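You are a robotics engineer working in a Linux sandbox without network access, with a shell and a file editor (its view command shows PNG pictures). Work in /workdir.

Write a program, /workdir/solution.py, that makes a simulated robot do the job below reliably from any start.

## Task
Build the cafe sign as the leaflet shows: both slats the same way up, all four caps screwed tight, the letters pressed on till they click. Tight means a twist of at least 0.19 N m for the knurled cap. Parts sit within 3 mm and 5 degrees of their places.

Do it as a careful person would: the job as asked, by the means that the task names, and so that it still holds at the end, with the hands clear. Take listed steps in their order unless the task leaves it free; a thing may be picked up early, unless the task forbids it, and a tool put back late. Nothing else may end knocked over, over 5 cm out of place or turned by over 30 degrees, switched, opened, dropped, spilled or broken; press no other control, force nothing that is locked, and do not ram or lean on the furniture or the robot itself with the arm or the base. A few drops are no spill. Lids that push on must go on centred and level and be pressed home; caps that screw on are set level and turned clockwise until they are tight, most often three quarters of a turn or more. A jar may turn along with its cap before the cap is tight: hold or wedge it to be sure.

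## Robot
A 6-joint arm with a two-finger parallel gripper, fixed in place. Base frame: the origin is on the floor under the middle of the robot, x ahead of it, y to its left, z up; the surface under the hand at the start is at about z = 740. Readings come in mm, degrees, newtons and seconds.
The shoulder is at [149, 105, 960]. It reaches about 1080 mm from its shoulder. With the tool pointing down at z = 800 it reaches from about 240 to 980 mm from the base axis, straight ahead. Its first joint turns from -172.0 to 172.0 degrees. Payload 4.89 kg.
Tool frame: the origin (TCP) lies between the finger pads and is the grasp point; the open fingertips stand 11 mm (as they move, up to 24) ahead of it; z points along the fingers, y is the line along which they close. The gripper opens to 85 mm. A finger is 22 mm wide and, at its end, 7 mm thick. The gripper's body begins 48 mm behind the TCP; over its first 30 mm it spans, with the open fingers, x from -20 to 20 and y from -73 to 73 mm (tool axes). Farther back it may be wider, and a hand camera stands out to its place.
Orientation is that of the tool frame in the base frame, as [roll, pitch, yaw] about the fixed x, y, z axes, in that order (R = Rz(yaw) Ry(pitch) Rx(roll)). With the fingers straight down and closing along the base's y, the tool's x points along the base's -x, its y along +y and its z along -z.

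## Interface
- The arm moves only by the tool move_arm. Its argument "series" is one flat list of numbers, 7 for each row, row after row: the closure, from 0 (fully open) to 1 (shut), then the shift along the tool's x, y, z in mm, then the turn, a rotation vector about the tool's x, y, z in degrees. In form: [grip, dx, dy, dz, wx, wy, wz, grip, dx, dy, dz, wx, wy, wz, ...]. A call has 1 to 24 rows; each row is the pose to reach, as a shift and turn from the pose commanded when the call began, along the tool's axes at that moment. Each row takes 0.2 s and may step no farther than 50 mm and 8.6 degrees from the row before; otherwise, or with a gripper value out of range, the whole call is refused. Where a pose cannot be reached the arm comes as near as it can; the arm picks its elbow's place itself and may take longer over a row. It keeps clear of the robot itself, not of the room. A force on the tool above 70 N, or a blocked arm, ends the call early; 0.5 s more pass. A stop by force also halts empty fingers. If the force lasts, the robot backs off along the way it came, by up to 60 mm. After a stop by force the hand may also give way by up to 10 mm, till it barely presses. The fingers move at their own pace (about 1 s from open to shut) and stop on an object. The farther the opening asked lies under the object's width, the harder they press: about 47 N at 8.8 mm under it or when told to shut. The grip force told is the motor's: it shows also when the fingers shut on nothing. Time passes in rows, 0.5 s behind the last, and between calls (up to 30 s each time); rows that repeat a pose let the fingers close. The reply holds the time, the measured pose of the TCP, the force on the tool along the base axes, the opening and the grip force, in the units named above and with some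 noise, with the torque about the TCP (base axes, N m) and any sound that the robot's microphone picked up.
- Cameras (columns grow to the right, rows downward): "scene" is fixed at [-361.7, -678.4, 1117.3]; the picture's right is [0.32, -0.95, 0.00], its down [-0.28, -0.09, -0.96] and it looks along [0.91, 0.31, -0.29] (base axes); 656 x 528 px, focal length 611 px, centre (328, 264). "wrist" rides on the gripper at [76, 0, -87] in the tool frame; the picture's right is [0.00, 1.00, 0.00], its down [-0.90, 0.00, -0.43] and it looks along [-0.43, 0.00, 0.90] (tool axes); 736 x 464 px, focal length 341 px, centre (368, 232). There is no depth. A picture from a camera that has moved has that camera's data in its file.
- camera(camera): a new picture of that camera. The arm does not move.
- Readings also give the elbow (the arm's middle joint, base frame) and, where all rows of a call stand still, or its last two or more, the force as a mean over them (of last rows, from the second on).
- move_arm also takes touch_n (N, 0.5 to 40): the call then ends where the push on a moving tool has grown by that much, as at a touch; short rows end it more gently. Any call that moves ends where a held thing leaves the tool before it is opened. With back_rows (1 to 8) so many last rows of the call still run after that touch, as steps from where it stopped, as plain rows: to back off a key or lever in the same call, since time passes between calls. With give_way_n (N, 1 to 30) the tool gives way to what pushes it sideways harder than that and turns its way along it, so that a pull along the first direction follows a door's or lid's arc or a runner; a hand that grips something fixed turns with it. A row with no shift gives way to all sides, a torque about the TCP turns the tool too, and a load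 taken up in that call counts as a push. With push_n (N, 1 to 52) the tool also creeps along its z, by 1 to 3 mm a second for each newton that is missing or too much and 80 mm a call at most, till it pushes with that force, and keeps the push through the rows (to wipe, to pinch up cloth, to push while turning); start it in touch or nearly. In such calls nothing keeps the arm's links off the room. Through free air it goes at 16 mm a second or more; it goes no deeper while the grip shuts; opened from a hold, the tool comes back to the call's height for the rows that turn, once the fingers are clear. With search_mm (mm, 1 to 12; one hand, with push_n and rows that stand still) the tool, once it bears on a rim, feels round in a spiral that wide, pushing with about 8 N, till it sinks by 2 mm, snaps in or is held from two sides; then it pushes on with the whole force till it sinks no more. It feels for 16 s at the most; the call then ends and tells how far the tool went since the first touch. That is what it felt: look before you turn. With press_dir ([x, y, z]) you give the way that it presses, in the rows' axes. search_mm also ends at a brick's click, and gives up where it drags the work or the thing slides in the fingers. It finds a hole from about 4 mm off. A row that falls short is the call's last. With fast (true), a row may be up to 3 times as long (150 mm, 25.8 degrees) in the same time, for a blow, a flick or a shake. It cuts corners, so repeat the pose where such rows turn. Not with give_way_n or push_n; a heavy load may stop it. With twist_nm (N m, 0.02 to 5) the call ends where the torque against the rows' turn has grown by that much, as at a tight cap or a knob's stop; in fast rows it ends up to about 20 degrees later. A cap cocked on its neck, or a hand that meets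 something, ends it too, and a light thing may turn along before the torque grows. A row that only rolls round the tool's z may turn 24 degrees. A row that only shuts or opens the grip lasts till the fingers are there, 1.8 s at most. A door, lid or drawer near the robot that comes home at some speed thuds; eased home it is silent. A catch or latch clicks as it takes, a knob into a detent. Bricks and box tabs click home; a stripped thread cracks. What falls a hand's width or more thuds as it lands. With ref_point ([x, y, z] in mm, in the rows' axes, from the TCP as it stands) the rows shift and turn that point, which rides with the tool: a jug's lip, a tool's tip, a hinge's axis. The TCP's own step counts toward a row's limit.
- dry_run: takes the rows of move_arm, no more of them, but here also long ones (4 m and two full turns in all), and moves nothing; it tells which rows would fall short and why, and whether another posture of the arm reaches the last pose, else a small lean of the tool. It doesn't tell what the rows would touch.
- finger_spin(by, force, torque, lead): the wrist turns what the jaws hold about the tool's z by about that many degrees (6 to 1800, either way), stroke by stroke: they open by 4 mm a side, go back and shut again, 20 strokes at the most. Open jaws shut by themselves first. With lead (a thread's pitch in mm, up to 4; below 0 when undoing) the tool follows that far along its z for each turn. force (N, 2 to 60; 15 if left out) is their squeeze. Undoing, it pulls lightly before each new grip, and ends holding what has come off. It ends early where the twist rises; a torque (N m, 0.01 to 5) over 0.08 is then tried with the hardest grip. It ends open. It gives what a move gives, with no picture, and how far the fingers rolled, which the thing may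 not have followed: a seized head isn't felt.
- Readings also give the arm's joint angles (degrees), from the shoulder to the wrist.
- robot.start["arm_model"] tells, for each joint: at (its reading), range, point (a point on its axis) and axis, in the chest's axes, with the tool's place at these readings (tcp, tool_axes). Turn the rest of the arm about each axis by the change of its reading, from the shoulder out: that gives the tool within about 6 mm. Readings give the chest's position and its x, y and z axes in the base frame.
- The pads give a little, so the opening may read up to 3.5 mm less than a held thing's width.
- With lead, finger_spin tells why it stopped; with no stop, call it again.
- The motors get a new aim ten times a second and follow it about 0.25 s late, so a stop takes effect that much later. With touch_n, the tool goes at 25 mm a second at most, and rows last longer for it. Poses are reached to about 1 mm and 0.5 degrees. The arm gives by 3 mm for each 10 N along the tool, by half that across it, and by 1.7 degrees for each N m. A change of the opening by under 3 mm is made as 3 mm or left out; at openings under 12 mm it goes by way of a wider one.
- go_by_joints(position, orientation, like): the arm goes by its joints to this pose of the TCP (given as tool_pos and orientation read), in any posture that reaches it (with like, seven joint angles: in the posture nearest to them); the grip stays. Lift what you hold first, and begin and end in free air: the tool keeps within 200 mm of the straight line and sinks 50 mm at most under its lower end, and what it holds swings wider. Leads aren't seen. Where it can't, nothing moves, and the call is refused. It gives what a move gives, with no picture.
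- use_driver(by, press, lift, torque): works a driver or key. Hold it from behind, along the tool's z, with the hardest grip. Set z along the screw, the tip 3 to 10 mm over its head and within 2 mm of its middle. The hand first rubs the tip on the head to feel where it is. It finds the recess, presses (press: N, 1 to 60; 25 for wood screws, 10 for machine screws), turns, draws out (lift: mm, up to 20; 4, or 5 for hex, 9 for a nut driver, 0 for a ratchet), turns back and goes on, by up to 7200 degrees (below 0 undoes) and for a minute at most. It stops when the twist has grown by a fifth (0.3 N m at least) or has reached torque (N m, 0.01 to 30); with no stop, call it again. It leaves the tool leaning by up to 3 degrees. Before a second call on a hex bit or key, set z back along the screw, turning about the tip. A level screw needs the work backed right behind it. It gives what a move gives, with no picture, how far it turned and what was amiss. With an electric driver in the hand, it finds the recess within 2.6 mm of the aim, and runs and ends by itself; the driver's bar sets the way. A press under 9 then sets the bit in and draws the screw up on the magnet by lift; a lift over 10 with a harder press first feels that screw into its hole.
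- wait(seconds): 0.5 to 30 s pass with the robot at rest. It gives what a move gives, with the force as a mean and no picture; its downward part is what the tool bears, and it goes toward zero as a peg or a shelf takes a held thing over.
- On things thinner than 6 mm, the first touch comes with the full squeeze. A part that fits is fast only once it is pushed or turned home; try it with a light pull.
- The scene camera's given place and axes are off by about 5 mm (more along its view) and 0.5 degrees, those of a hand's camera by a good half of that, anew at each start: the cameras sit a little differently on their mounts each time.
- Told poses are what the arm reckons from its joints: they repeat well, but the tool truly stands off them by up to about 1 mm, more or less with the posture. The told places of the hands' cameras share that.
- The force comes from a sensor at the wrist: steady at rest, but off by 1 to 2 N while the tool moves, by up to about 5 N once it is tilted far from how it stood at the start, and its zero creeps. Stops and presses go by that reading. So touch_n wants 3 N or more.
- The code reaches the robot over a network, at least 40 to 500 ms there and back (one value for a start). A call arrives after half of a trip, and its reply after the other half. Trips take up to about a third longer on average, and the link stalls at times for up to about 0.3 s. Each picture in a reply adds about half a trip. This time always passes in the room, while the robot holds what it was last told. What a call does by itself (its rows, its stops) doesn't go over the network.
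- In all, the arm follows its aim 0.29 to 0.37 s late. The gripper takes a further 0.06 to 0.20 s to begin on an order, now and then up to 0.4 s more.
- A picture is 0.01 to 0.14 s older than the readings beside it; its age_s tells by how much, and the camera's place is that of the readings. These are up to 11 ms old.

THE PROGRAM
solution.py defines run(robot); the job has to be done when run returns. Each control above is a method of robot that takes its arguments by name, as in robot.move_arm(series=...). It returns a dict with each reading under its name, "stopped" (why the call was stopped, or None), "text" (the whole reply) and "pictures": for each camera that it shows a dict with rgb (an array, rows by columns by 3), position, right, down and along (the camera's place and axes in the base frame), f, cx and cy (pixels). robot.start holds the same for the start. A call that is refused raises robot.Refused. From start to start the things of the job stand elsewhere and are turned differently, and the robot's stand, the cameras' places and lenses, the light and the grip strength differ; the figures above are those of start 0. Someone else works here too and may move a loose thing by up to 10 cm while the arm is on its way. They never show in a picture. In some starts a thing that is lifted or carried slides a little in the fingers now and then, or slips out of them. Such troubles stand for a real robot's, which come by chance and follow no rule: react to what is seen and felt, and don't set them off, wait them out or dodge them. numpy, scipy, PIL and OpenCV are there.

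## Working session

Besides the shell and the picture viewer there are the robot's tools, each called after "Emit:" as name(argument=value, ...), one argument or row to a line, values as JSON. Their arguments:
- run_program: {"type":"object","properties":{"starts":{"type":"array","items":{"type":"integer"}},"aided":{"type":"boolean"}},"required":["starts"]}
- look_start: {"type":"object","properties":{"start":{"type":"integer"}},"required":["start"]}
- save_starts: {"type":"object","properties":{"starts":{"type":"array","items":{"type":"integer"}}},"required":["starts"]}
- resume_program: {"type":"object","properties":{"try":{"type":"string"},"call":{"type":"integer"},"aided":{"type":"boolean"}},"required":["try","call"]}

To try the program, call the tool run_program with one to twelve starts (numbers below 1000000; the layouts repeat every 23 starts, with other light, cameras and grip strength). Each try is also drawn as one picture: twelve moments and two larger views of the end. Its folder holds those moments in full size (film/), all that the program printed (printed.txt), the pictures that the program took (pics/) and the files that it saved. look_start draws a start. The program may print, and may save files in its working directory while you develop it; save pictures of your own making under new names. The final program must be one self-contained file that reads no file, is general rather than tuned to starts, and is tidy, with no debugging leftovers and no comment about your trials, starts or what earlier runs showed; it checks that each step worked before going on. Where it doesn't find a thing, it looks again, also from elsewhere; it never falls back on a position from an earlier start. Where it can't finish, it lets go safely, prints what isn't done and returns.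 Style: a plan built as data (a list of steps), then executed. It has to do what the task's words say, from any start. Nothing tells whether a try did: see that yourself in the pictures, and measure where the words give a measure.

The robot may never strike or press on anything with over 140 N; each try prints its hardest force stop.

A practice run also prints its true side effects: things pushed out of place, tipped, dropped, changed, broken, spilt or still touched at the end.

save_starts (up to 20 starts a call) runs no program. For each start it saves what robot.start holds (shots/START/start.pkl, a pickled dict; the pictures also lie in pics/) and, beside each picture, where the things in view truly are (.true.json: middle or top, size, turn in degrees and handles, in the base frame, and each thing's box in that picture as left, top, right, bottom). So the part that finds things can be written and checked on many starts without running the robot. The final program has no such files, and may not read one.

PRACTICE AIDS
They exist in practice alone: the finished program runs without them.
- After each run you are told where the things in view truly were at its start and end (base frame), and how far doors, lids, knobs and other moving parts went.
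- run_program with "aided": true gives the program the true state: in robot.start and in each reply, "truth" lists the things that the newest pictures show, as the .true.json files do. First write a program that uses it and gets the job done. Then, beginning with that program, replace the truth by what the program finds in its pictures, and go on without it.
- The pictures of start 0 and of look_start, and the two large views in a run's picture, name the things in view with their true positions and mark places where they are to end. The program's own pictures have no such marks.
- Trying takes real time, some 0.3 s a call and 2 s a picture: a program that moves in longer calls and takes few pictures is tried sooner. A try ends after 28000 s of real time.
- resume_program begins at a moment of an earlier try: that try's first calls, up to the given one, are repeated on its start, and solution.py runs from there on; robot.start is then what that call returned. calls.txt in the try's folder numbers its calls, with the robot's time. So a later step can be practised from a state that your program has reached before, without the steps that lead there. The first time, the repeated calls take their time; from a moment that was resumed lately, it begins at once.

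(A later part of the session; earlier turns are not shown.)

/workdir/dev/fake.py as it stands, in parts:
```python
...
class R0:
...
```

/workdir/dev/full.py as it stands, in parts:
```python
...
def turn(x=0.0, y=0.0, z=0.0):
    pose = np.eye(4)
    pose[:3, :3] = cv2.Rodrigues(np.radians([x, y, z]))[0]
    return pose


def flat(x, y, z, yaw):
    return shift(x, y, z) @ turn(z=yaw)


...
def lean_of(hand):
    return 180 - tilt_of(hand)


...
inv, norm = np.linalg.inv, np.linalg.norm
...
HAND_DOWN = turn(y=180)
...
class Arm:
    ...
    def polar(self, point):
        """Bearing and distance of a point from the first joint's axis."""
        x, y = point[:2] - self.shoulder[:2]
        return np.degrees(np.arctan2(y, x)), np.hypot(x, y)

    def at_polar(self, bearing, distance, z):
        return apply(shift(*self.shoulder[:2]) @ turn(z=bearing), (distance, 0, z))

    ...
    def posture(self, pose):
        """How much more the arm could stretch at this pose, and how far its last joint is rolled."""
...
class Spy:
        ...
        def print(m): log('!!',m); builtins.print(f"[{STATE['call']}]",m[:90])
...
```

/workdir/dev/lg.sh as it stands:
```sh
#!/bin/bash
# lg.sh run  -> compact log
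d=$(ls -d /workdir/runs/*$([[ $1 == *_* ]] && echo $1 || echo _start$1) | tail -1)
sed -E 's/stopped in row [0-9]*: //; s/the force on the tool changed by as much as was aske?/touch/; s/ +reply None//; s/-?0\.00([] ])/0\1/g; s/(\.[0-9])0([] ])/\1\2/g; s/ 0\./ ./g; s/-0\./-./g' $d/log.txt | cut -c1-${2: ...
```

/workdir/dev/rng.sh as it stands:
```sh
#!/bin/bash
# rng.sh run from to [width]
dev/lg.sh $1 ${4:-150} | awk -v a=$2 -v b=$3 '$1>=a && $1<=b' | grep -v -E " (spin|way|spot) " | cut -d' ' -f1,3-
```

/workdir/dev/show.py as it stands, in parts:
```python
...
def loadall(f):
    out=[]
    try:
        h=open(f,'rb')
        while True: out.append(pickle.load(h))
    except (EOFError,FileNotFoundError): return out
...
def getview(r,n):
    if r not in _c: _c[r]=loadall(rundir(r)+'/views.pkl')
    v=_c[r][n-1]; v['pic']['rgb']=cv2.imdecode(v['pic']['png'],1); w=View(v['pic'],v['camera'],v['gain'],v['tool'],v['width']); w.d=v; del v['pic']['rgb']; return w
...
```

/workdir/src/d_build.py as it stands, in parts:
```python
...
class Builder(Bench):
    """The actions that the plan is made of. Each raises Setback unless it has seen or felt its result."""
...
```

Emit:
run_program(
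  starts=[73,81,83,86,87,89,91,92,108,102],
)

```text
start 73: the program ran to its end; ended at 1188 s after 596 calls; force stops 0; side effects: none; picture: runs/022_start73/film.png
truly, at the start (base frame, mm): sign backboard middle [516.0, 677.0, 766.0], turned -55.0 degrees; sign spacer middle [451.0, 411.0, 750.0], turned -156.0 degrees; sign spacer middle [824.0, 301.0, 750.0], turned -95.0 degrees; sign spacer middle [856.0, 338.0, 750.0], turned -138.0 degrees; sign spacer middle [356.0, 558.0, 750.0], turned 141.0 degrees; teal arrow slat middle [245.0, 891.0, 758.0], turned 46.0 degrees; white letter slat middle [325.0, 846.0, 761.0], turned 41.0 degrees; knurled cap middle [656.0, 428.0, 748.0], turned -68.0 degrees; knurled cap middle [715.0, 268.0, 748.0], turned 99.0 degrees; knurled cap middle [732.0, 349.0, 748.0], turned 123.0 degrees; knurled cap middle [882.0, 505.0, 748.0], turned 177.0 degrees; raised f letter middle [471.0, 255.0, 747.0], turned 126.0 degrees; raised e letter middle [375.0, 381.0, 747.0], turned -21.0 degrees; raised c letter middle [804.0, 390.0, 747.0], turned -121.0 degrees; raised a letter middle [741.0, 478.0, 747.0], turned -128.0 degrees
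truly, at the end (base frame, mm): sign backboard middle [515.0, 666.0, 766.0], turned -55.0 degrees; sign spacer middle [625.0, 578.0, 768.0], turned -27.0 degrees; sign spacer middle [559.0, 532.0, 768.0], turned -116.0 degrees; teal arrow slat middle [483.0, 643.0, 780.0], turned -55.0 degrees; white letter slat middle [547.0, 689.0, 783.0], turned -56.0 degrees; knurled cap middle [405.0, 754.0, 791.0], turned -71.0 degrees; knurled cap middle [471.0, 800.0, 791.0], turned 9.0 degrees; knurled cap middle [624.0, 577.0, 791.0], turned 117.0 degrees; knurled cap middle [558.0, 532.0, 791.0], turned 148.0 degrees; raised f letter middle [561.0, 669.0, 790.0], turned -56.0 degrees; raised e letter middle [590.0, 627.0, 790.0], turned -55.0 degrees; raised c letter middle [505.0, 751.0, 790.0], turned -56.0 degrees; raised a letter middle [533.0, 710.0, 790.0], turned -56.0 degrees
[596] The sign is built.

start 81: the program ran to its end; ended at 1111 s after 604 calls; force stops 0; side effects: none; picture: runs/022_start81/film.png
truly, at the start (base frame, mm): sign backboard middle [455.0, 629.0, 766.0], turned -45.0 degrees; sign spacer middle [672.0, 257.0, 750.0], turned -26.0 degrees; sign spacer middle [712.0, 292.0, 750.0], turned 50.0 degrees; sign spacer middle [692.0, 191.0, 750.0], turned 155.0 degrees; sign spacer middle [726.0, 247.0, 750.0], turned 53.0 degrees; teal arrow slat middle [233.0, 867.0, 758.0], turned 47.0 degrees; white letter slat middle [328.0, 840.0, 761.0], turned 48.0 degrees; knurled cap middle [814.0, 479.0, 748.0], turned -82.0 degrees; knurled cap middle [443.0, 352.0, 748.0], turned -153.0 degrees; knurled cap middle [659.0, 696.0, 748.0], turned 30.0 degrees; knurled cap middle [663.0, 417.0, 748.0], turned 147.0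 degrees; raised f letter middle [406.0, 472.0, 747.0], turned -18.0 degrees; raised e letter middle [729.0, 590.0, 747.0], turned 93.0 degrees; raised c letter middle [709.0, 490.0, 747.0], turned 152.0 degrees; raised a letter middle [840.0, 557.0, 747.0], turned 80.0 degrees
truly, at the end (base frame, mm): sign backboard middle [454.0, 629.0, 766.0], turned -45.0 degrees; sign spacer middle [578.0, 560.0, 768.0], turned 51.0 degrees; sign spacer middle [331.0, 696.0, 768.0], turned 70.0 degrees; sign spacer middle [521.0, 505.0, 768.0], turned -170.0 degrees; sign spacer middle [388.0, 752.0, 768.0], turned 16.0 degrees; teal arrow slat middle [426.0, 601.0, 780.0], turned -45.0 degrees; white letter slat middle [483.0, 657.0, 783.0], turned -45.0 degrees; knurled cap middle [388.0, 753.0, 791.0], turned -149.0 degrees; knurled cap middle [331.0, 697.0, 791.0], turned -141.0 degrees; knurled cap middle [521.0, 504.0, 791.0], turned 32.0 degrees; knurled cap middle [578.0, 561.0, 791.0], turned -177.0 degrees; raised f letter middle [501.0, 639.0, 790.0], turned -46.0 degrees; raised e letter middle [536.0, 604.0, 790.0], turned -45.0 degrees; raised c letter middle [431.0, 711.0, 790.0], turned -46.0 degrees; raised a letter middle [466.0, 675.0, 790.0], turned -45.0 degrees
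[474] Setback: the arm was stopped on its way (stopped in row 14: the held thing left the tool; 
[604] The sign is built.

start 83: the program ran to its end; ended at 1069 s after 554 calls; force stops 0; side effects: none; picture: runs/022_start83/film.png
truly, at the start (base frame, mm): sign backboard middle [527.0, 607.0, 766.0], turned -61.0 degrees; sign spacer middle [855.0, 318.0, 750.0], turned 156.0 degrees; sign spacer middle [757.0, 195.0, 750.0], turned 162.0 degrees; sign spacer middle [699.0, 406.0, 750.0], turned 170.0 degrees; sign spacer middle [737.0, 502.0, 750.0], turned -73.0 degrees; teal arrow slat middle [281.0, 844.0, 758.0], turned 46.0 degrees; white letter slat middle [323.0, 771.0, 761.0], turned 41.0 degrees; knurled cap middle [341.0, 507.0, 748.0], turned -71.0 degrees; knurled cap middle [484.0, 289.0, 748.0], turned -153.0 degrees; knurled cap middle [806.0, 548.0, 748.0], turned -61.0 degrees; knurled cap middle [710.0, 267.0, 748.0], turned 24.0 degrees; raised f letter middle [638.0, 297.0, 747.0], turned -73.0 degrees; raised e letter middle [924.0, 442.0, 747.0], turned -157.0 degrees; raised c letter middle [432.0, 403.0, 747.0], turned -7.0 degrees; raised a letter middle [760.0, 349.0, 747.0], turned -52.0 degrees
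truly, at the end (base frame, mm): sign backboard middle [525.0, 606.0, 766.0], turned -62.0 degrees; sign spacer middle [554.0, 468.0, 768.0], turned 170.0 degrees; sign spacer middle [624.0, 506.0, 768.0], turned -30.0 degrees; teal arrow slat middle [490.0, 587.0, 780.0], turned -62.0 degrees; white letter slat middle [561.0, 624.0, 783.0], turned -62.0 degrees; knurled cap middle [426.0, 706.0, 791.0], turned -100.0 degrees; knurled cap middle [624.0, 506.0, 791.0], turned -157.0 degrees; knurled cap middle [554.0, 468.0, 791.0], turned -60.0 degrees; knurled cap middle [497.0, 744.0, 791.0], turned -103.0 degrees; raised f letter middle [572.0, 602.0, 790.0], turned -62.0 degrees; raised e letter middle [596.0, 558.0, 790.0], turned -62.0 degrees; raised c letter middle [526.0, 690.0, 790.0], turned -62.0 degrees; raised a letter middle [549.0, 646.0, 790.0], turned -63.0 degrees
[554] The sign is built.

start 86: the program ran to its end; ended at 1571 s after 861 calls; force stops 0; side effects: none; picture: runs/022_start86/film.png
truly, at the start (base frame, mm): sign backboard middle [509.0, 527.0, 766.0], turned -41.0 degrees; sign spacer middle [514.0, 161.0, 750.0], turned -70.0 degrees; sign spacer middle [608.0, 123.0, 750.0], turned -119.0 degrees; sign spacer middle [687.0, 346.0, 750.0], turned 20.0 degrees; sign spacer middle [622.0, 289.0, 750.0], turned -19.0 degrees; teal arrow slat middle [315.0, 810.0, 758.0], turned 41.0 degrees; white letter slat middle [402.0, 764.0, 761.0], turned 45.0 degrees; knurled cap middle [792.0, 204.0, 748.0], turned -120.0 degrees; knurled cap middle [726.0, 314.0, 748.0], turned 158.0 degrees; knurled cap middle [548.0, 201.0, 748.0], turned 129.0 degrees; knurled cap middle [913.0, 307.0, 748.0], turned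 44.0 degrees; raised f letter middle [720.0, 525.0, 747.0], turned 6.0 degrees; raised e letter middle [804.0, 509.0, 747.0], turned 147.0 degrees; raised c letter middle [604.0, 671.0, 747.0], turned -27.0 degrees; raised a letter middle [903.0, 436.0, 747.0], turned -88.0 degrees
truly, at the end (base frame, mm): sign backboard middle [506.0, 525.0, 766.0], turned -42.0 degrees; sign spacer middle [379.0, 585.0, 768.0], turned -21.0 degrees; sign spacer middle [433.0, 645.0, 768.0], turned -114.0 degrees; sign spacer middle [634.0, 464.0, 768.0], turned 99.0 degrees; sign spacer middle [581.0, 404.0, 768.0], turned 10.0 degrees; teal arrow slat middle [479.0, 495.0, 780.0], turned -42.0 degrees; white letter slat middle [533.0, 555.0, 783.0], turned -42.0 degrees; knurled cap middle [432.0, 644.0, 791.0], turned 128.0 degrees; knurled cap middle [634.0, 465.0, 791.0], turned 155.0 degrees; knurled cap middle [379.0, 584.0, 791.0], turned 150.0 degrees; knurled cap middle [581.0, 405.0, 791.0], turned 32.0 degrees; raised f letter middle [551.0, 538.0, 790.0], turned -42.0 degrees; raised e letter middle [589.0, 505.0, 790.0], turned -41.0 degrees; raised c letter middle [477.0, 605.0, 790.0], turned -42.0 degrees; raised a letter middle [514.0, 572.0, 790.0], turned -42.0 degrees
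[194] Setback: the fingers did not get the cap
[713] Setback: the arm was stopped on its way (stopped in row 11: the held thing left the tool; 
[772] Setback: the arm was stopped on its way (stopped in row 4: the held thing left the tool; t
[861] The sign is built.

start 87: the program ran to its end; ended at 1233 s after 556 calls; force stops 0; side effects: none; picture: runs/022_start87/film.png
truly, at the start (base frame, mm): sign backboard middle [369.0, 511.0, 766.0], turned 30.0 degrees; sign spacer middle [686.0, 445.0, 750.0], turned 72.0 degrees; sign spacer middle [840.0, 588.0, 750.0], turned -76.0 degrees; sign spacer middle [627.0, 177.0, 750.0], turned -173.0 degrees; sign spacer middle [646.0, 647.0, 750.0], turned -169.0 degrees; teal arrow slat middle [247.0, 884.0, 758.0], turned 45.0 degrees; white letter slat middle [313.0, 828.0, 761.0], turned 49.0 degrees; knurled cap middle [767.0, 396.0, 748.0], turned 113.0 degrees; knurled cap middle [550.0, 376.0, 748.0], turned 113.0 degrees; knurled cap middle [649.0, 499.0, 748.0], turned 42.0 degrees; knurled cap middle [784.0, 278.0, 748.0], turned 11.0 degrees; raised f letter middle [596.0, 613.0, 747.0], turned 3.0 degrees; raised e letter middle [685.0, 241.0, 747.0], turned 53.0 degrees; raised c letter middle [699.0, 594.0, 747.0], turned 137.0 degrees; raised a letter middle [439.0, 778.0, 747.0], turned -69.0 degrees
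truly, at the end (base frame, mm): sign backboard middle [370.0, 509.0, 766.0], turned 30.0 degrees; sign spacer middle [274.0, 407.0, 768.0], turned 118.0 degrees; sign spacer middle [507.0, 543.0, 768.0], turned -30.0 degrees; sign spacer middle [467.0, 611.0, 768.0], turned 172.0 degrees; teal arrow slat middle [390.0, 474.0, 780.0], turned 30.0 degrees; white letter slat middle [350.0, 542.0, 783.0], turned 30.0 degrees; knurled cap middle [467.0, 611.0, 791.0], turned 61.0 degrees; knurled cap middle [274.0, 406.0, 791.0], turned 162.0 degrees; knurled cap middle [233.0, 475.0, 791.0], turned -26.0 degrees; knurled cap middle [507.0, 542.0, 791.0], turned 64.0 degrees; raised f letter middle [371.0, 555.0, 790.0], turned 30.0 degrees; raised e letter middle [415.0, 580.0, 790.0], turned 30.0 degrees; raised c letter middle [285.0, 504.0, 790.0], turned 30.0 degrees; raised a letter middle [328.0, 530.0, 790.0], turned 30.0 degrees
[556] The sign is built.

start 89: the program ran to its end; ended at 1089 s after 557 calls; force stops 0; side effects: none; picture: runs/022_start89/film.png
truly, at the start (base frame, mm): sign backboard middle [658.0, 465.0, 766.0], turned 136.0 degrees; sign spacer middle [660.0, 223.0, 750.0], turned -171.0 degrees; sign spacer middle [603.0, 318.0, 750.0], turned -180.0 degrees; sign spacer middle [935.0, 324.0, 750.0], turned -127.0 degrees; sign spacer middle [793.0, 507.0, 750.0], turned -100.0 degrees; teal arrow slat middle [332.0, 756.0, 758.0], turned 44.0 degrees; white letter slat middle [422.0, 713.0, 761.0], turned 42.0 degrees; knurled cap middle [866.0, 366.0, 748.0], turned 67.0 degrees; knurled cap middle [780.0, 154.0, 748.0], turned -57.0 degrees; knurled cap middle [679.0, 142.0, 748.0], turned 128.0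 degrees; knurled cap middle [524.0, 268.0, 748.0], turned -108.0 degrees; raised f letter middle [856.0, 11.0, 747.0], turned -87.0 degrees; raised e letter middle [749.0, 209.0, 747.0], turned 177.0 degrees; raised c letter middle [877.0, 295.0, 747.0], turned -112.0 degrees; raised a letter middle [912.0, 124.0, 747.0], turned -59.0 degrees
truly, at the end (base frame, mm): sign backboard middle [656.0, 461.0, 766.0], turned 136.0 degrees; sign spacer middle [781.0, 397.0, 768.0], turned -109.0 degrees; sign spacer middle [726.0, 339.0, 768.0], turned -86.0 degrees; teal arrow slat middle [629.0, 432.0, 780.0], turned -44.0 degrees; white letter slat middle [683.0, 491.0, 783.0], turned -44.0 degrees; knurled cap middle [781.0, 396.0, 791.0], turned 97.0 degrees; knurled cap middle [531.0, 526.0, 791.0], turned -69.0 degrees; knurled cap middle [586.0, 584.0, 791.0], turned 58.0 degrees; knurled cap middle [725.0, 339.0, 791.0], turned -93.0 degrees; raised f letter middle [701.0, 474.0, 790.0], turned -44.0 degrees; raised e letter middle [737.0, 439.0, 790.0], turned -43.0 degrees; raised c letter middle [629.0, 543.0, 790.0], turned -44.0 degrees; raised a letter middle [665.0, 508.0, 790.0], turned -44.0 degrees
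[557] The sign is built.

start 91: the program ran to its end; ended at 1128 s after 576 calls; force stops 0; side effects: none; picture: runs/022_start91/film.png
truly, at the start (base frame, mm): sign backboard middle [466.0, 608.0, 766.0], turned -45.0 degrees; sign spacer middle [372.0, 516.0, 750.0], turned 52.0 degrees; sign spacer middle [691.0, 223.0, 750.0], turned 62.0 degrees; sign spacer middle [516.0, 726.0, 750.0], turned 162.0 degrees; sign spacer middle [644.0, 498.0, 750.0], turned 115.0 degrees; teal arrow slat middle [247.0, 884.0, 758.0], turned 45.0 degrees; white letter slat middle [301.0, 842.0, 761.0], turned 45.0 degrees; knurled cap middle [705.0, 542.0, 748.0], turned 131.0 degrees; knurled cap middle [711.0, 96.0, 748.0], turned 16.0 degrees; knurled cap middle [794.0, 414.0, 748.0], turned 150.0 degrees; knurled cap middle [708.0, 379.0, 748.0], turned 116.0 degrees; raised f letter middle [594.0, 399.0, 747.0], turned 37.0 degrees; raised e letter middle [666.0, 314.0, 747.0], turned 111.0 degrees; raised c letter middle [772.0, 587.0, 747.0], turned -18.0 degrees; raised a letter middle [600.0, 705.0, 747.0], turned -13.0 degrees
truly, at the end (base frame, mm): sign backboard middle [466.0, 607.0, 766.0], turned -45.0 degrees; sign spacer middle [342.0, 674.0, 768.0], turned 47.0 degrees; sign spacer middle [590.0, 539.0, 768.0], turned 138.0 degrees; sign spacer middle [399.0, 730.0, 768.0], turned 112.0 degrees; sign spacer middle [533.0, 483.0, 768.0], turned 178.0 degrees; teal arrow slat middle [438.0, 579.0, 780.0], turned -45.0 degrees; white letter slat middle [494.0, 635.0, 783.0], turned -45.0 degrees; knurled cap middle [533.0, 483.0, 791.0], turned 135.0 degrees; knurled cap middle [342.0, 674.0, 791.0], turned 49.0 degrees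; knurled cap middle [399.0, 730.0, 791.0], turned 76.0 degrees; knurled cap middle [590.0, 540.0, 791.0], turned 121.0 degrees; raised f letter middle [511.0, 617.0, 790.0], turned -45.0 degrees; raised e letter middle [547.0, 582.0, 790.0], turned -45.0 degrees; raised c letter middle [440.0, 688.0, 790.0], turned -45.0 degrees; raised a letter middle [476.0, 652.0, 790.0], turned -45.0 degrees
[158] Setback: the fingers met something beside the white slat
[576] The sign is built.

start 92: the program ran to its end; ended at 1348 s after 704 calls; force stops 0; side effects: none; picture: runs/022_start92/film.png
truly, at the start (base frame, mm): sign backboard middle [591.0, -164.0, 766.0], turned 141.0 degrees; sign spacer middle [321.0, -617.0, 750.0], turned 9.0 degrees; sign spacer middle [472.0, -696.0, 750.0], turned -65.0 degrees; sign spacer middle [672.0, -602.0, 750.0], turned -158.0 degrees; sign spacer middle [414.0, -613.0, 750.0], turned 94.0 degrees; teal arrow slat middle [973.0, -119.0, 758.0], turned -42.0 degrees; white letter slat middle [868.0, -153.0, 761.0], turned -47.0 degrees; knurled cap middle [222.0, -598.0, 748.0], turned -147.0 degrees; knurled cap middle [388.0, -521.0, 748.0], turned -158.0 degrees; knurled cap middle [525.0, -740.0, 748.0], turned -148.0 degrees; knurled cap middle [439.0, -564.0, 748.0], turned -50.0 degrees; raised f letter middle [280.0, -715.0, 747.0], turned 169.0 degrees; raised e letter middle [547.0, -339.0, 747.0], turned 43.0 degrees; raised c letter middle [814.0, -331.0, 747.0], turned 170.0 degrees; raised a letter middle [497.0, -425.0, 747.0], turned -21.0 degrees
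truly, at the end (base frame, mm): sign backboard middle [590.0, -165.0, 766.0], turned 141.0 degrees; sign spacer middle [668.0, -282.0, 768.0], turned -108.0 degrees; sign spacer middle [459.0, -111.0, 768.0], turned -78.0 degrees; teal arrow slat middle [564.0, -197.0, 780.0], turned -39.0 degrees; white letter slat middle [615.0, -135.0, 783.0], turned -39.0 degrees; knurled cap middle [460.0, -111.0, 791.0], turned -105.0 degrees; knurled cap middle [719.0, -220.0, 791.0], turned 122.0 degrees; knurled cap middle [669.0, -282.0, 791.0], turned -97.0 degrees; knurled cap middle [511.0, -49.0, 791.0], turned -111.0 degrees; raised f letter middle [635.0, -151.0, 790.0], turned -40.0 degrees; raised e letter middle [673.0, -183.0, 790.0], turned -39.0 degrees; raised c letter middle [557.0, -87.0, 790.0], turned -39.0 degrees; raised a letter middle [596.0, -119.0, 790.0], turned -39.0 degrees
[95] Setback: the arm was stopped on its way (stopped in row 10: the held thing left the tool; 
[137] Setback: the fingers did not get the spacer
[163] Setback: the fingers did not get the spacer
[704] The sign is built.

start 108: the program ran to its end; ended at 1101 s after 624 calls; force stops 0; side effects: none; picture: runs/022_start108/film.png
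truly, at the start (base frame, mm): sign backboard middle [395.0, 541.0, 766.0], turned 124.0 degrees; sign spacer middle [611.0, 583.0, 750.0], turned -150.0 degrees; sign spacer middle [570.0, 329.0, 750.0], turned -142.0 degrees; sign spacer middle [631.0, 251.0, 750.0], turned 104.0 degrees; sign spacer middle [455.0, 175.0, 750.0], turned -69.0 degrees; teal arrow slat middle [177.0, 813.0, 758.0], turned 45.0 degrees; white letter slat middle [209.0, 740.0, 761.0], turned 46.0 degrees; knurled cap middle [583.0, 185.0, 748.0], turned -112.0 degrees; knurled cap middle [356.0, 321.0, 748.0], turned -14.0 degrees; knurled cap middle [706.0, 557.0, 748.0], turned -150.0 degrees; knurled cap middle [691.0, 236.0, 748.0], turned 77.0 degrees; raised f letter middle [536.0, 230.0, 747.0], turned 106.0 degrees; raised e letter middle [721.0, 349.0, 747.0], turned -100.0 degrees; raised c letter middle [764.0, 261.0, 747.0], turned 159.0 degrees; raised a letter middle [729.0, 457.0, 747.0], turned 82.0 degrees
truly, at the end (base frame, mm): sign backboard middle [395.0, 541.0, 766.0], turned 124.0 degrees; sign spacer middle [504.0, 452.0, 768.0], turned 166.0 degrees; sign spacer middle [438.0, 407.0, 768.0], turned -50.0 degrees; teal arrow slat middle [362.0, 519.0, 780.0], turned -56.0 degrees; white letter slat middle [429.0, 564.0, 783.0], turned -56.0 degrees; knurled cap middle [438.0, 407.0, 791.0], turned -93.0 degrees; knurled cap middle [352.0, 675.0, 791.0], turned -126.0 degrees; knurled cap middle [286.0, 630.0, 791.0], turned -153.0 degrees; knurled cap middle [504.0, 452.0, 791.0], turned 84.0 degrees; raised f letter middle [443.0, 543.0, 790.0], turned -56.0 degrees; raised e letter middle [471.0, 502.0, 790.0], turned -55.0 degrees; raised c letter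 middle [386.0, 626.0, 790.0], turned -56.0 degrees; raised a letter middle [415.0, 584.0, 790.0], turned -56.0 degrees
[253] Setback: the fingers did not get the cap
[624] The sign is built.

start 102: the program ran to its end; ended at 1258 s after 678 calls; force stops 0; side effects: none; picture: runs/022_start102/film.png
truly, at the start (base frame, mm): sign backboard middle [359.0, 486.0, 766.0], turned -152.0 degrees; sign spacer middle [571.0, 623.0, 750.0], turned -14.0 degrees; sign spacer middle [621.0, 345.0, 750.0], turned -77.0 degrees; sign spacer middle [489.0, 319.0, 750.0], turned 78.0 degrees; sign spacer middle [561.0, 320.0, 750.0], turned 87.0 degrees; teal arrow slat middle [223.0, 830.0, 758.0], turned 42.0 degrees; white letter slat middle [267.0, 762.0, 761.0], turned 45.0 degrees; knurled cap middle [473.0, 241.0, 748.0], turned 156.0 degrees; knurled cap middle [676.0, 159.0, 748.0], turned -123.0 degrees; knurled cap middle [702.0, 269.0, 748.0], turned -177.0 degrees; knurled cap middle [509.0, 399.0, 748.0], turned -109.0 degrees; raised f letter middle [417.0, 194.0, 747.0], turned -35.0 degrees; raised e letter middle [616.0, 276.0, 747.0], turned -32.0 degrees; raised c letter middle [632.0, 554.0, 747.0], turned 65.0 degrees; raised a letter middle [730.0, 562.0, 747.0], turned -162.0 degrees
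truly, at the end (base frame, mm): sign backboard middle [359.0, 484.0, 766.0], turned -152.0 degrees; sign spacer middle [259.0, 386.0, 768.0], turned 18.0 degrees; sign spacer middle [460.0, 584.0, 768.0], turned -113.0 degrees; sign spacer middle [497.0, 513.0, 768.0], turned 133.0 degrees; sign spacer middle [222.0, 456.0, 768.0], turned 95.0 degrees; teal arrow slat middle [379.0, 450.0, 780.0], turned 28.0 degrees; white letter slat middle [340.0, 520.0, 783.0], turned 28.0 degrees; knurled cap middle [222.0, 456.0, 791.0], turned 48.0 degrees; knurled cap middle [259.0, 385.0, 791.0], turned -59.0 degrees; knurled cap middle [460.0, 583.0, 791.0], turned 79.0 degrees; knurled cap middle [497.0, 513.0, 791.0], turned -151.0 degrees; raised f letter middle [362.0, 532.0, 790.0], turned 28.0 degrees; raised e letter middle [406.0, 555.0, 790.0], turned 28.0 degrees; raised c letter middle [273.0, 484.0, 790.0], turned 28.0 degrees; raised a letter middle [318.0, 508.0, 790.0], turned 28.0 degrees
[313] Setback: the fingers did not get the cap
[500] Setback: the board is not to be seen
[678] The sign is built.
```

```bash
cd /workdir && export OMP_NUM_THREADS=1 OPENBLAS_NUM_THREADS=1; cp -r src src_ok22; dev/rng.sh 91 150 170 130; echo; dev/rng.sh 92 95 200 130 | grep -v -E "held|board"; echo; dev/rng.sh 102 425 515 120| grep -v -E "held|stroke"; ls runs/022_start86/film | tail -4
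```

```text
153 p36  board [0.11 -.87 -.09] .99
153 p36  check spacer [0.81 .63 0 0 0 0] .76
153 p36 STEP lay the white slat on the upper studs
156 p37  slat teal slat [247.16 884.15 16.0 0 0 44.75] .88
156 p37  slat white slat [300.62 841.84 16.0 0 0 44.4] 1.00
156 p37  approach white slat [299.97 839.54 16.0] 0 [[white slat [0.66 2.3 0] 1.0]]
158 p37 touch [300.7 841.6 772.4] [0.2 -.6 2.1] [0.09 .02 -.01] 62.50
158 p37 !! Setback: the fingers met something beside the white slat
161 p37 STEP lay the white slat on the upper studs
164 p38  slat teal slat [245.94 885.75 16.0 0 0 44.82] .91
164 p38  slat white slat [300.86 841.78 16.37 -.19 .19 44.39] 1.00
164 p38  approach white slat [300.62 841.84 16.0] 0 [[white slat [0.23 -.06 .37] 1.0]]
169 p39  gripped .26 51.4 48.8 [-.36 .47 -.14] 1.0 [68.08 -21.15]

113 p32  examine spacer [350.58 -274.44 15.0] [[348.56 -274.36 8.96] [1.0 0 0] .97]
113 p32 STEP put a spacer on the lower left stud
126 p36  examine spacer [348.56 -274.36 8.96] [[348.42 -274.38 9.14] [1.0 0 -.01] .97]
137 p37  gripped 30.47 7.2 0 [55.03 -.02 .01] 1.0 [665.85 2.57]
137 p37 !! Setback: the fingers did not get the spacer
140 p37 STEP put a spacer on the lower left stud
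152 p41  examine spacer [348.42 -274.38 9.14] [[348.58 -274.35 9.2] [1.0 0 -.01] .97]
163 p42  gripped 30.49 6.8 .1 [68.69 .09 -.26] 1.0 [664.27 3.09]
163 p42 !! Setback: the fingers did not get the spacer
166 p42 STEP put a spacer on the lower left stud
178 p46  examine spacer [348.58 -274.35 9.2] [[348.57 -274.35 9.07] [1.0 0 0] .97]
184 p47  gripped .27 17.3 44.4 [-.32 -.43 -.2] 1.0 [540.73 1.98]
186 p47 touch [372.1 -303.0 766.6] [0.4 .2 1.7] [-.01 .07 .02] 17.30
186 p47  set down [-.7 1.03 .11 0 0 0] [376.26 -312.27 9.42] .00
199 p51  examine spacer [371.26 -303.61 9.42] [[371.72 -302.88 9.1] [1.0 0 0] .98]

425 p87  examine cap [428.7 393.22 8.0] [[428.81 393.14 7.83] [0 -.02 1.0] .96]
428 p88  approach cap [428.81 393.14 0] 0 [[cap [0.02 .11 0] .92]]
433 p89  gripped 0 24.7 42.2 [-.65 -.52 0] 1.0 [392.38 67.38]
436 p90  board [0.03 .1 .13] 1.00
439 p90  lined [-.06 -.14 12.82 .2 .03 .31] [248.69 35.64]
440 p90 touch [496.8 512.9 814.1] [-.1 -.8 .6] [0.11 -.02 -.01] 24.70
442 p91  board [0.31 -.19 .37] .99
442 p91  gap 3.89 [-.22 -.66] True [-.3 -.8 .3] [0.11 -.05 -.01]
446 p92  board [-.16 .42 -.37] .99
446 p92  check cap [-.11 .01 0 0 0 0] .92
446 p92 STEP screw the lower right cap tight
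449 p93  board [0.64 -.35 -.11] .94
473 p93 the torque grew by the amount asked; the commanded  [497.4 512.5 806.8] [0.3 .2 1.6] [0.09 -.04 -.04] 24.30
474 p93 the twist at the wrist rose to the torque asked for [497.4 512.5 806.9] [0 -1.1 .4] [0.16 -.01 .03] 37.60
478 p94  board [-.79 .29 .06] .95
478 p94  check cap [0.2 -.59 0 0 0 0] .96
478 p94 STEP set the letter C on its pins
481 p95  approach letter F [421.39 193.07 0] 0 [[letter F [-4.62 .25 0] 1.0]]
484 p96  approach letter A [729.97 561.98 0] 0 [[letter A [0.76 -.13 0] .97]]
500 p101 !! Setback: the board is not to be seen
503 p101 STEP set the letter C on its pins
08_963s.png
09_1129s.png
10_1392s.png
11_1571s.png
```

```bash
cd /workdir && export OMP_NUM_THREADS=1 OPENBLAS_NUM_THREADS=1; dev/lg.sh 92 130 | awk '$1>126 && $1<137'; dev/lg.sh 102 420 | awk '($1>484 && $1<545) || $1<26' | grep -E "spot|survey|approach" | cut -d' ' -f1,3-; python3 dev/show.py 4 0.3 91:37 92:37 102:3 102:5 102:97 102:98 102:99 102:100; python3 -c "
import cv2,numpy as np
a=cv2.imread('dev/a.jpg'); f=cv2.imread('runs/022_start86/film.png'); print(f.shape); f=f[int(f.shape[0]*.58):]; f=cv2.resize(f,(a.shape[1],int(f.shape[0]*a.shape[1]/f.shape[1]))); cv2.imwrite('dev/a.jpg',np.vstack([a,f]))"
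```

```text
128 242s p36    spin [0.02 -.37 .04]
128 242s p36    way [0.13 -.16 -33.23] [0.02 -.37 .04]
129 243s p36    way [0.13 -.16 -33.13] [0.02 -.37 .04]
130 244s p36    way [0.13 -.16 -33.13] [0.02 -.37 .04]
131 245s p36    way [0.13 -.16 -33.13] [0.02 -.37 .04]
132 246s p36    way [0.13 -.16 -33.13] [0.02 -.37 .04]
9 p3 spot board 1.51
24 p8 spot board 1.53
24 p8 spot leaflet 1.52
24 p8 spot teal slat 1.41
24 p8 spot white slat 1.69
24 p8 survey 8 [362.3 489.27 0 0 0 28.49] [[teal slat 226.0 835.0 1.0] [white slat 271.0 767.0 .97] [letter F 421.0 193.0 .93] [letter E 621.0 276.0 .8] [spacer 494.0 319.0 1.0] [spacer 565.0 320 1.0] [cap 478.0 241.0 .9] [cap 515.0 403.0 .92] [spacer 576.0 626.0 1.0] [letter C 637.0 555.0 .9] [letter A 735.0 563.0 1.0] [spacer 626.0 345.0 .99] [cap 708.0 269.0 1.0] [cap 681.0 157.0 .85]]
494 p99 spot white slat .49
500 p101 spot white slat .53
512 p104 spot white slat 1.78
527 p109 spot white slat 1.78
527 p109 spot leaflet 1.54
527 p109 survey 8 [358.29 484.36 0 0 0 28.22] [[letter F 417.0 194.0 .76] [letter C 632.0 554.0 .92] [letter A 730 562.0 .91] [letter E 615.0 277.0 .97]]
542 p114  approach letter C [632.09 553.52 0] 0 [[letter C [-.03 .15 0] .92]]
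(1000, 1280, 3)
```

View /workdir/dev/a.jpg

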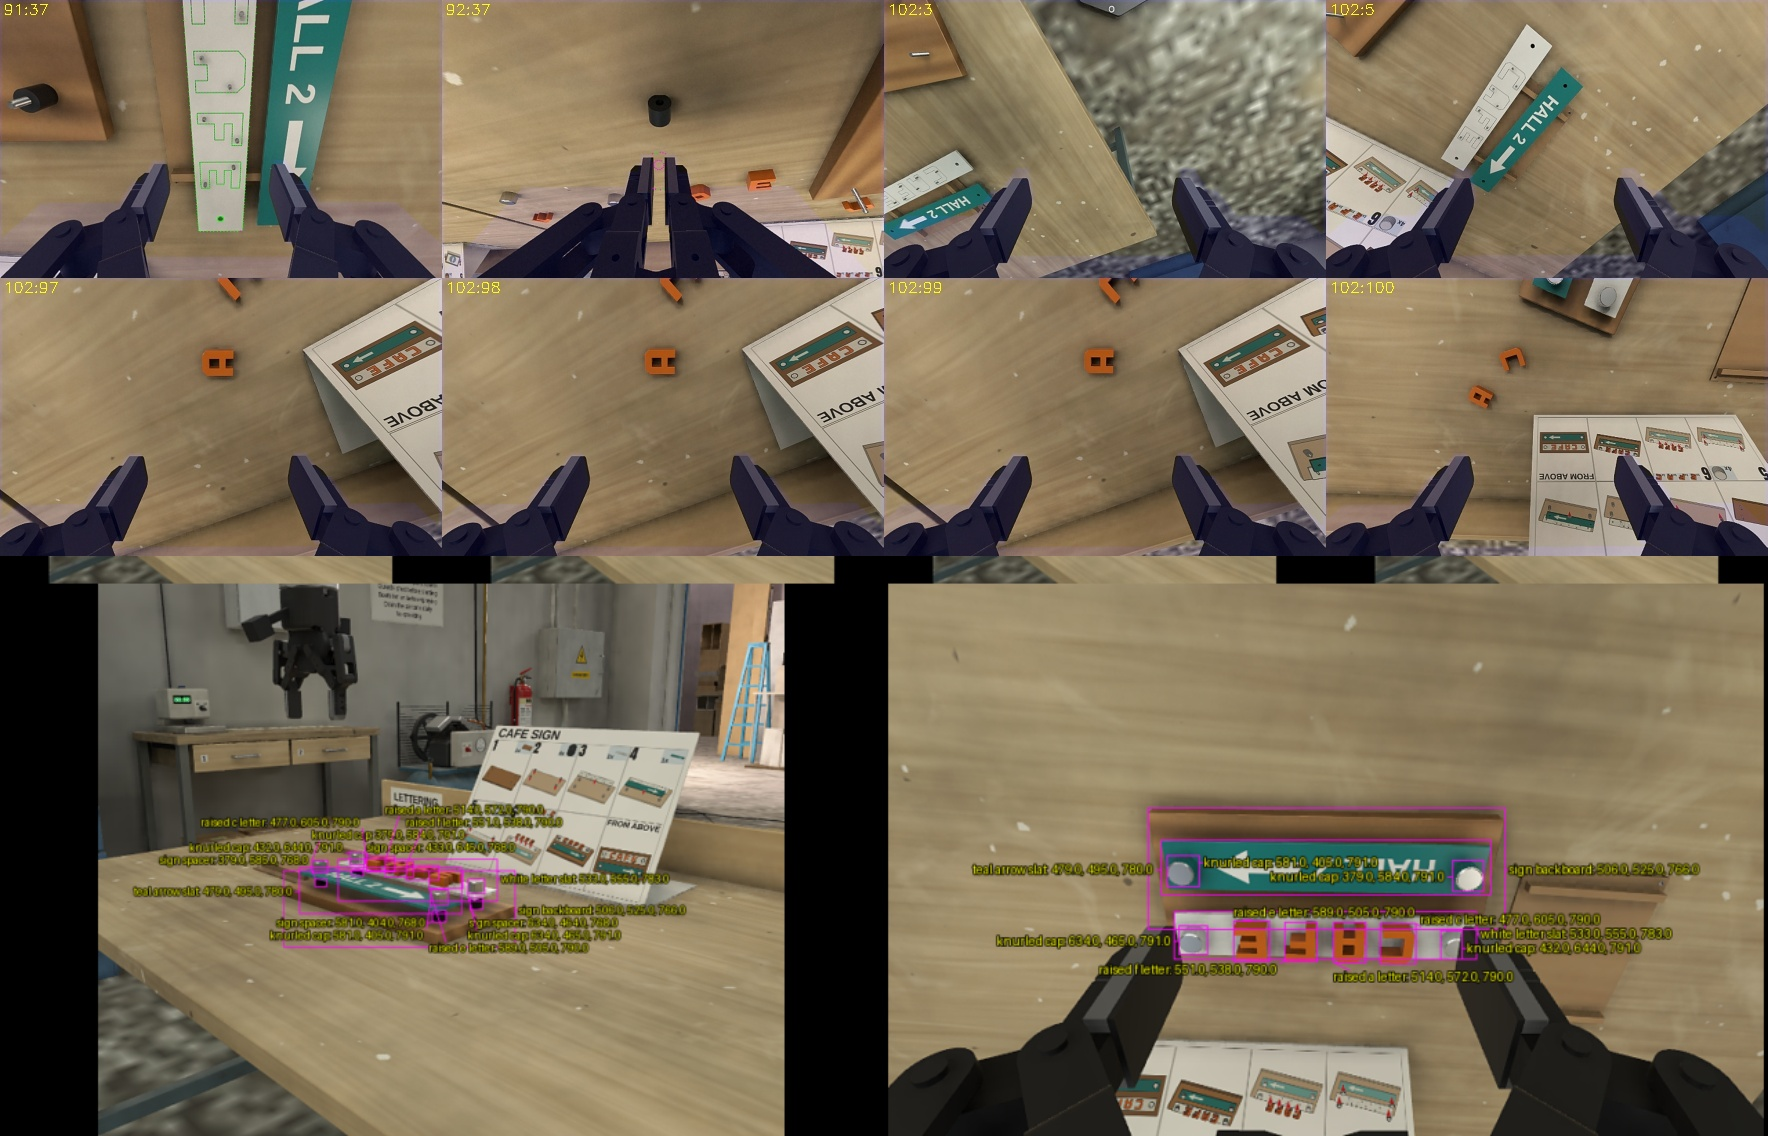

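```bash
cd /workdir && export OMP_NUM_THREADS=1 OPENBLAS_NUM_THREADS=1; cat > /tmp/t.py <<'E'
exec(open('dev/fake.py').read())
import os
r='022_start102'; last=None
for n in range(9,97):
    d=getview(r,n).d; c=[(k,p[:2,3].round().tolist()) for k,p in d['things'] if norm(p[:2,3]-[632,554])<20]
    if [k for k,_ in c]!=last: print(n,c); last=[k for k,_ in c]
b=Builder(R0(92)); m=b.robot.start['arm_model']; print(np.round(m['at'],1),m['range'],b.arm.links,b.arm.hand_length,b.arm.wrist_offset,b.arm.side_offset,b.arm.posture(b.arm.pose))
for d in (290,350,430,500):
    print(d,[round(b.arm.posture(flat(*b.arm.at_polar(0,d,z),0)@turn(y=-l)@HAND_DOWN)[0]) for z in (25,100) for l in (-30,0,30,45,60)])
M=[]
for f in glob.glob('runs/02[12]*/views.pkl')+glob.glob('runs/01[678]*/views.pkl'):
    r=f.split('/')[1]; a=Builder(R0(int(r.split('start')[1]))).arm
    M+=[(round(a.posture(v['tool'])[0]),round(a.polar(v['tool'][:3,3])[1]),round(lean_of(v['tool'])),round(v['tool'][2,3]),r[9:]) for v in loadall(f)]
print(sorted(M)[::-1][:12])
E
python3 /tmp/t.py
```

```text
9 [('letter C', [637.0, 555.0])]
28 [('letter E', [632.0, 554.0])]
[-40.4   2.5   0.   99.6 102.1  90.  -40.5] [[-170.0, 170.0], [-95.0, 112.0], [0.0, 0.0], [2.0, 164.0], [-66.0, 273.0], [-170.0, 170.0], [-175.0, 175.0]] [np.float64(425.00451189848013), np.float64(391.97568407027603)] 242.05944 100.00080999999997 134.02743 (np.float64(289.0393428250719), np.float64(40.422200182412965))
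290 [510, 653, 797, 714, 693, 486, 618, 760, 705, 717]
350 [447, 589, 718, 731, 688, 428, 562, 711, 782, 752]
430 [365, 505, 625, 647, 623, 349, 485, 622, 671, 676]
500 [294, 432, 548, 573, 560, 279, 416, 547, 590, 598]
[(666, 384, 30, 84, '92'), (664, 385, 30, 98, '92'), (639, 376, 25, 136, '29'), (634, 382, 25, 136, '6'), (630, 388, 25, 136, '15'), (626, 441, 45, 34, '29'), (626, 421, 30, 29, '92'), (597, 422, 25, 136, '10'), (597, 420, 25, 136, '33'), (590, 454, 30, 31, '10'), (590, 429, 25, 136, '102'), (585, 433, 25, 135, '77')]
```

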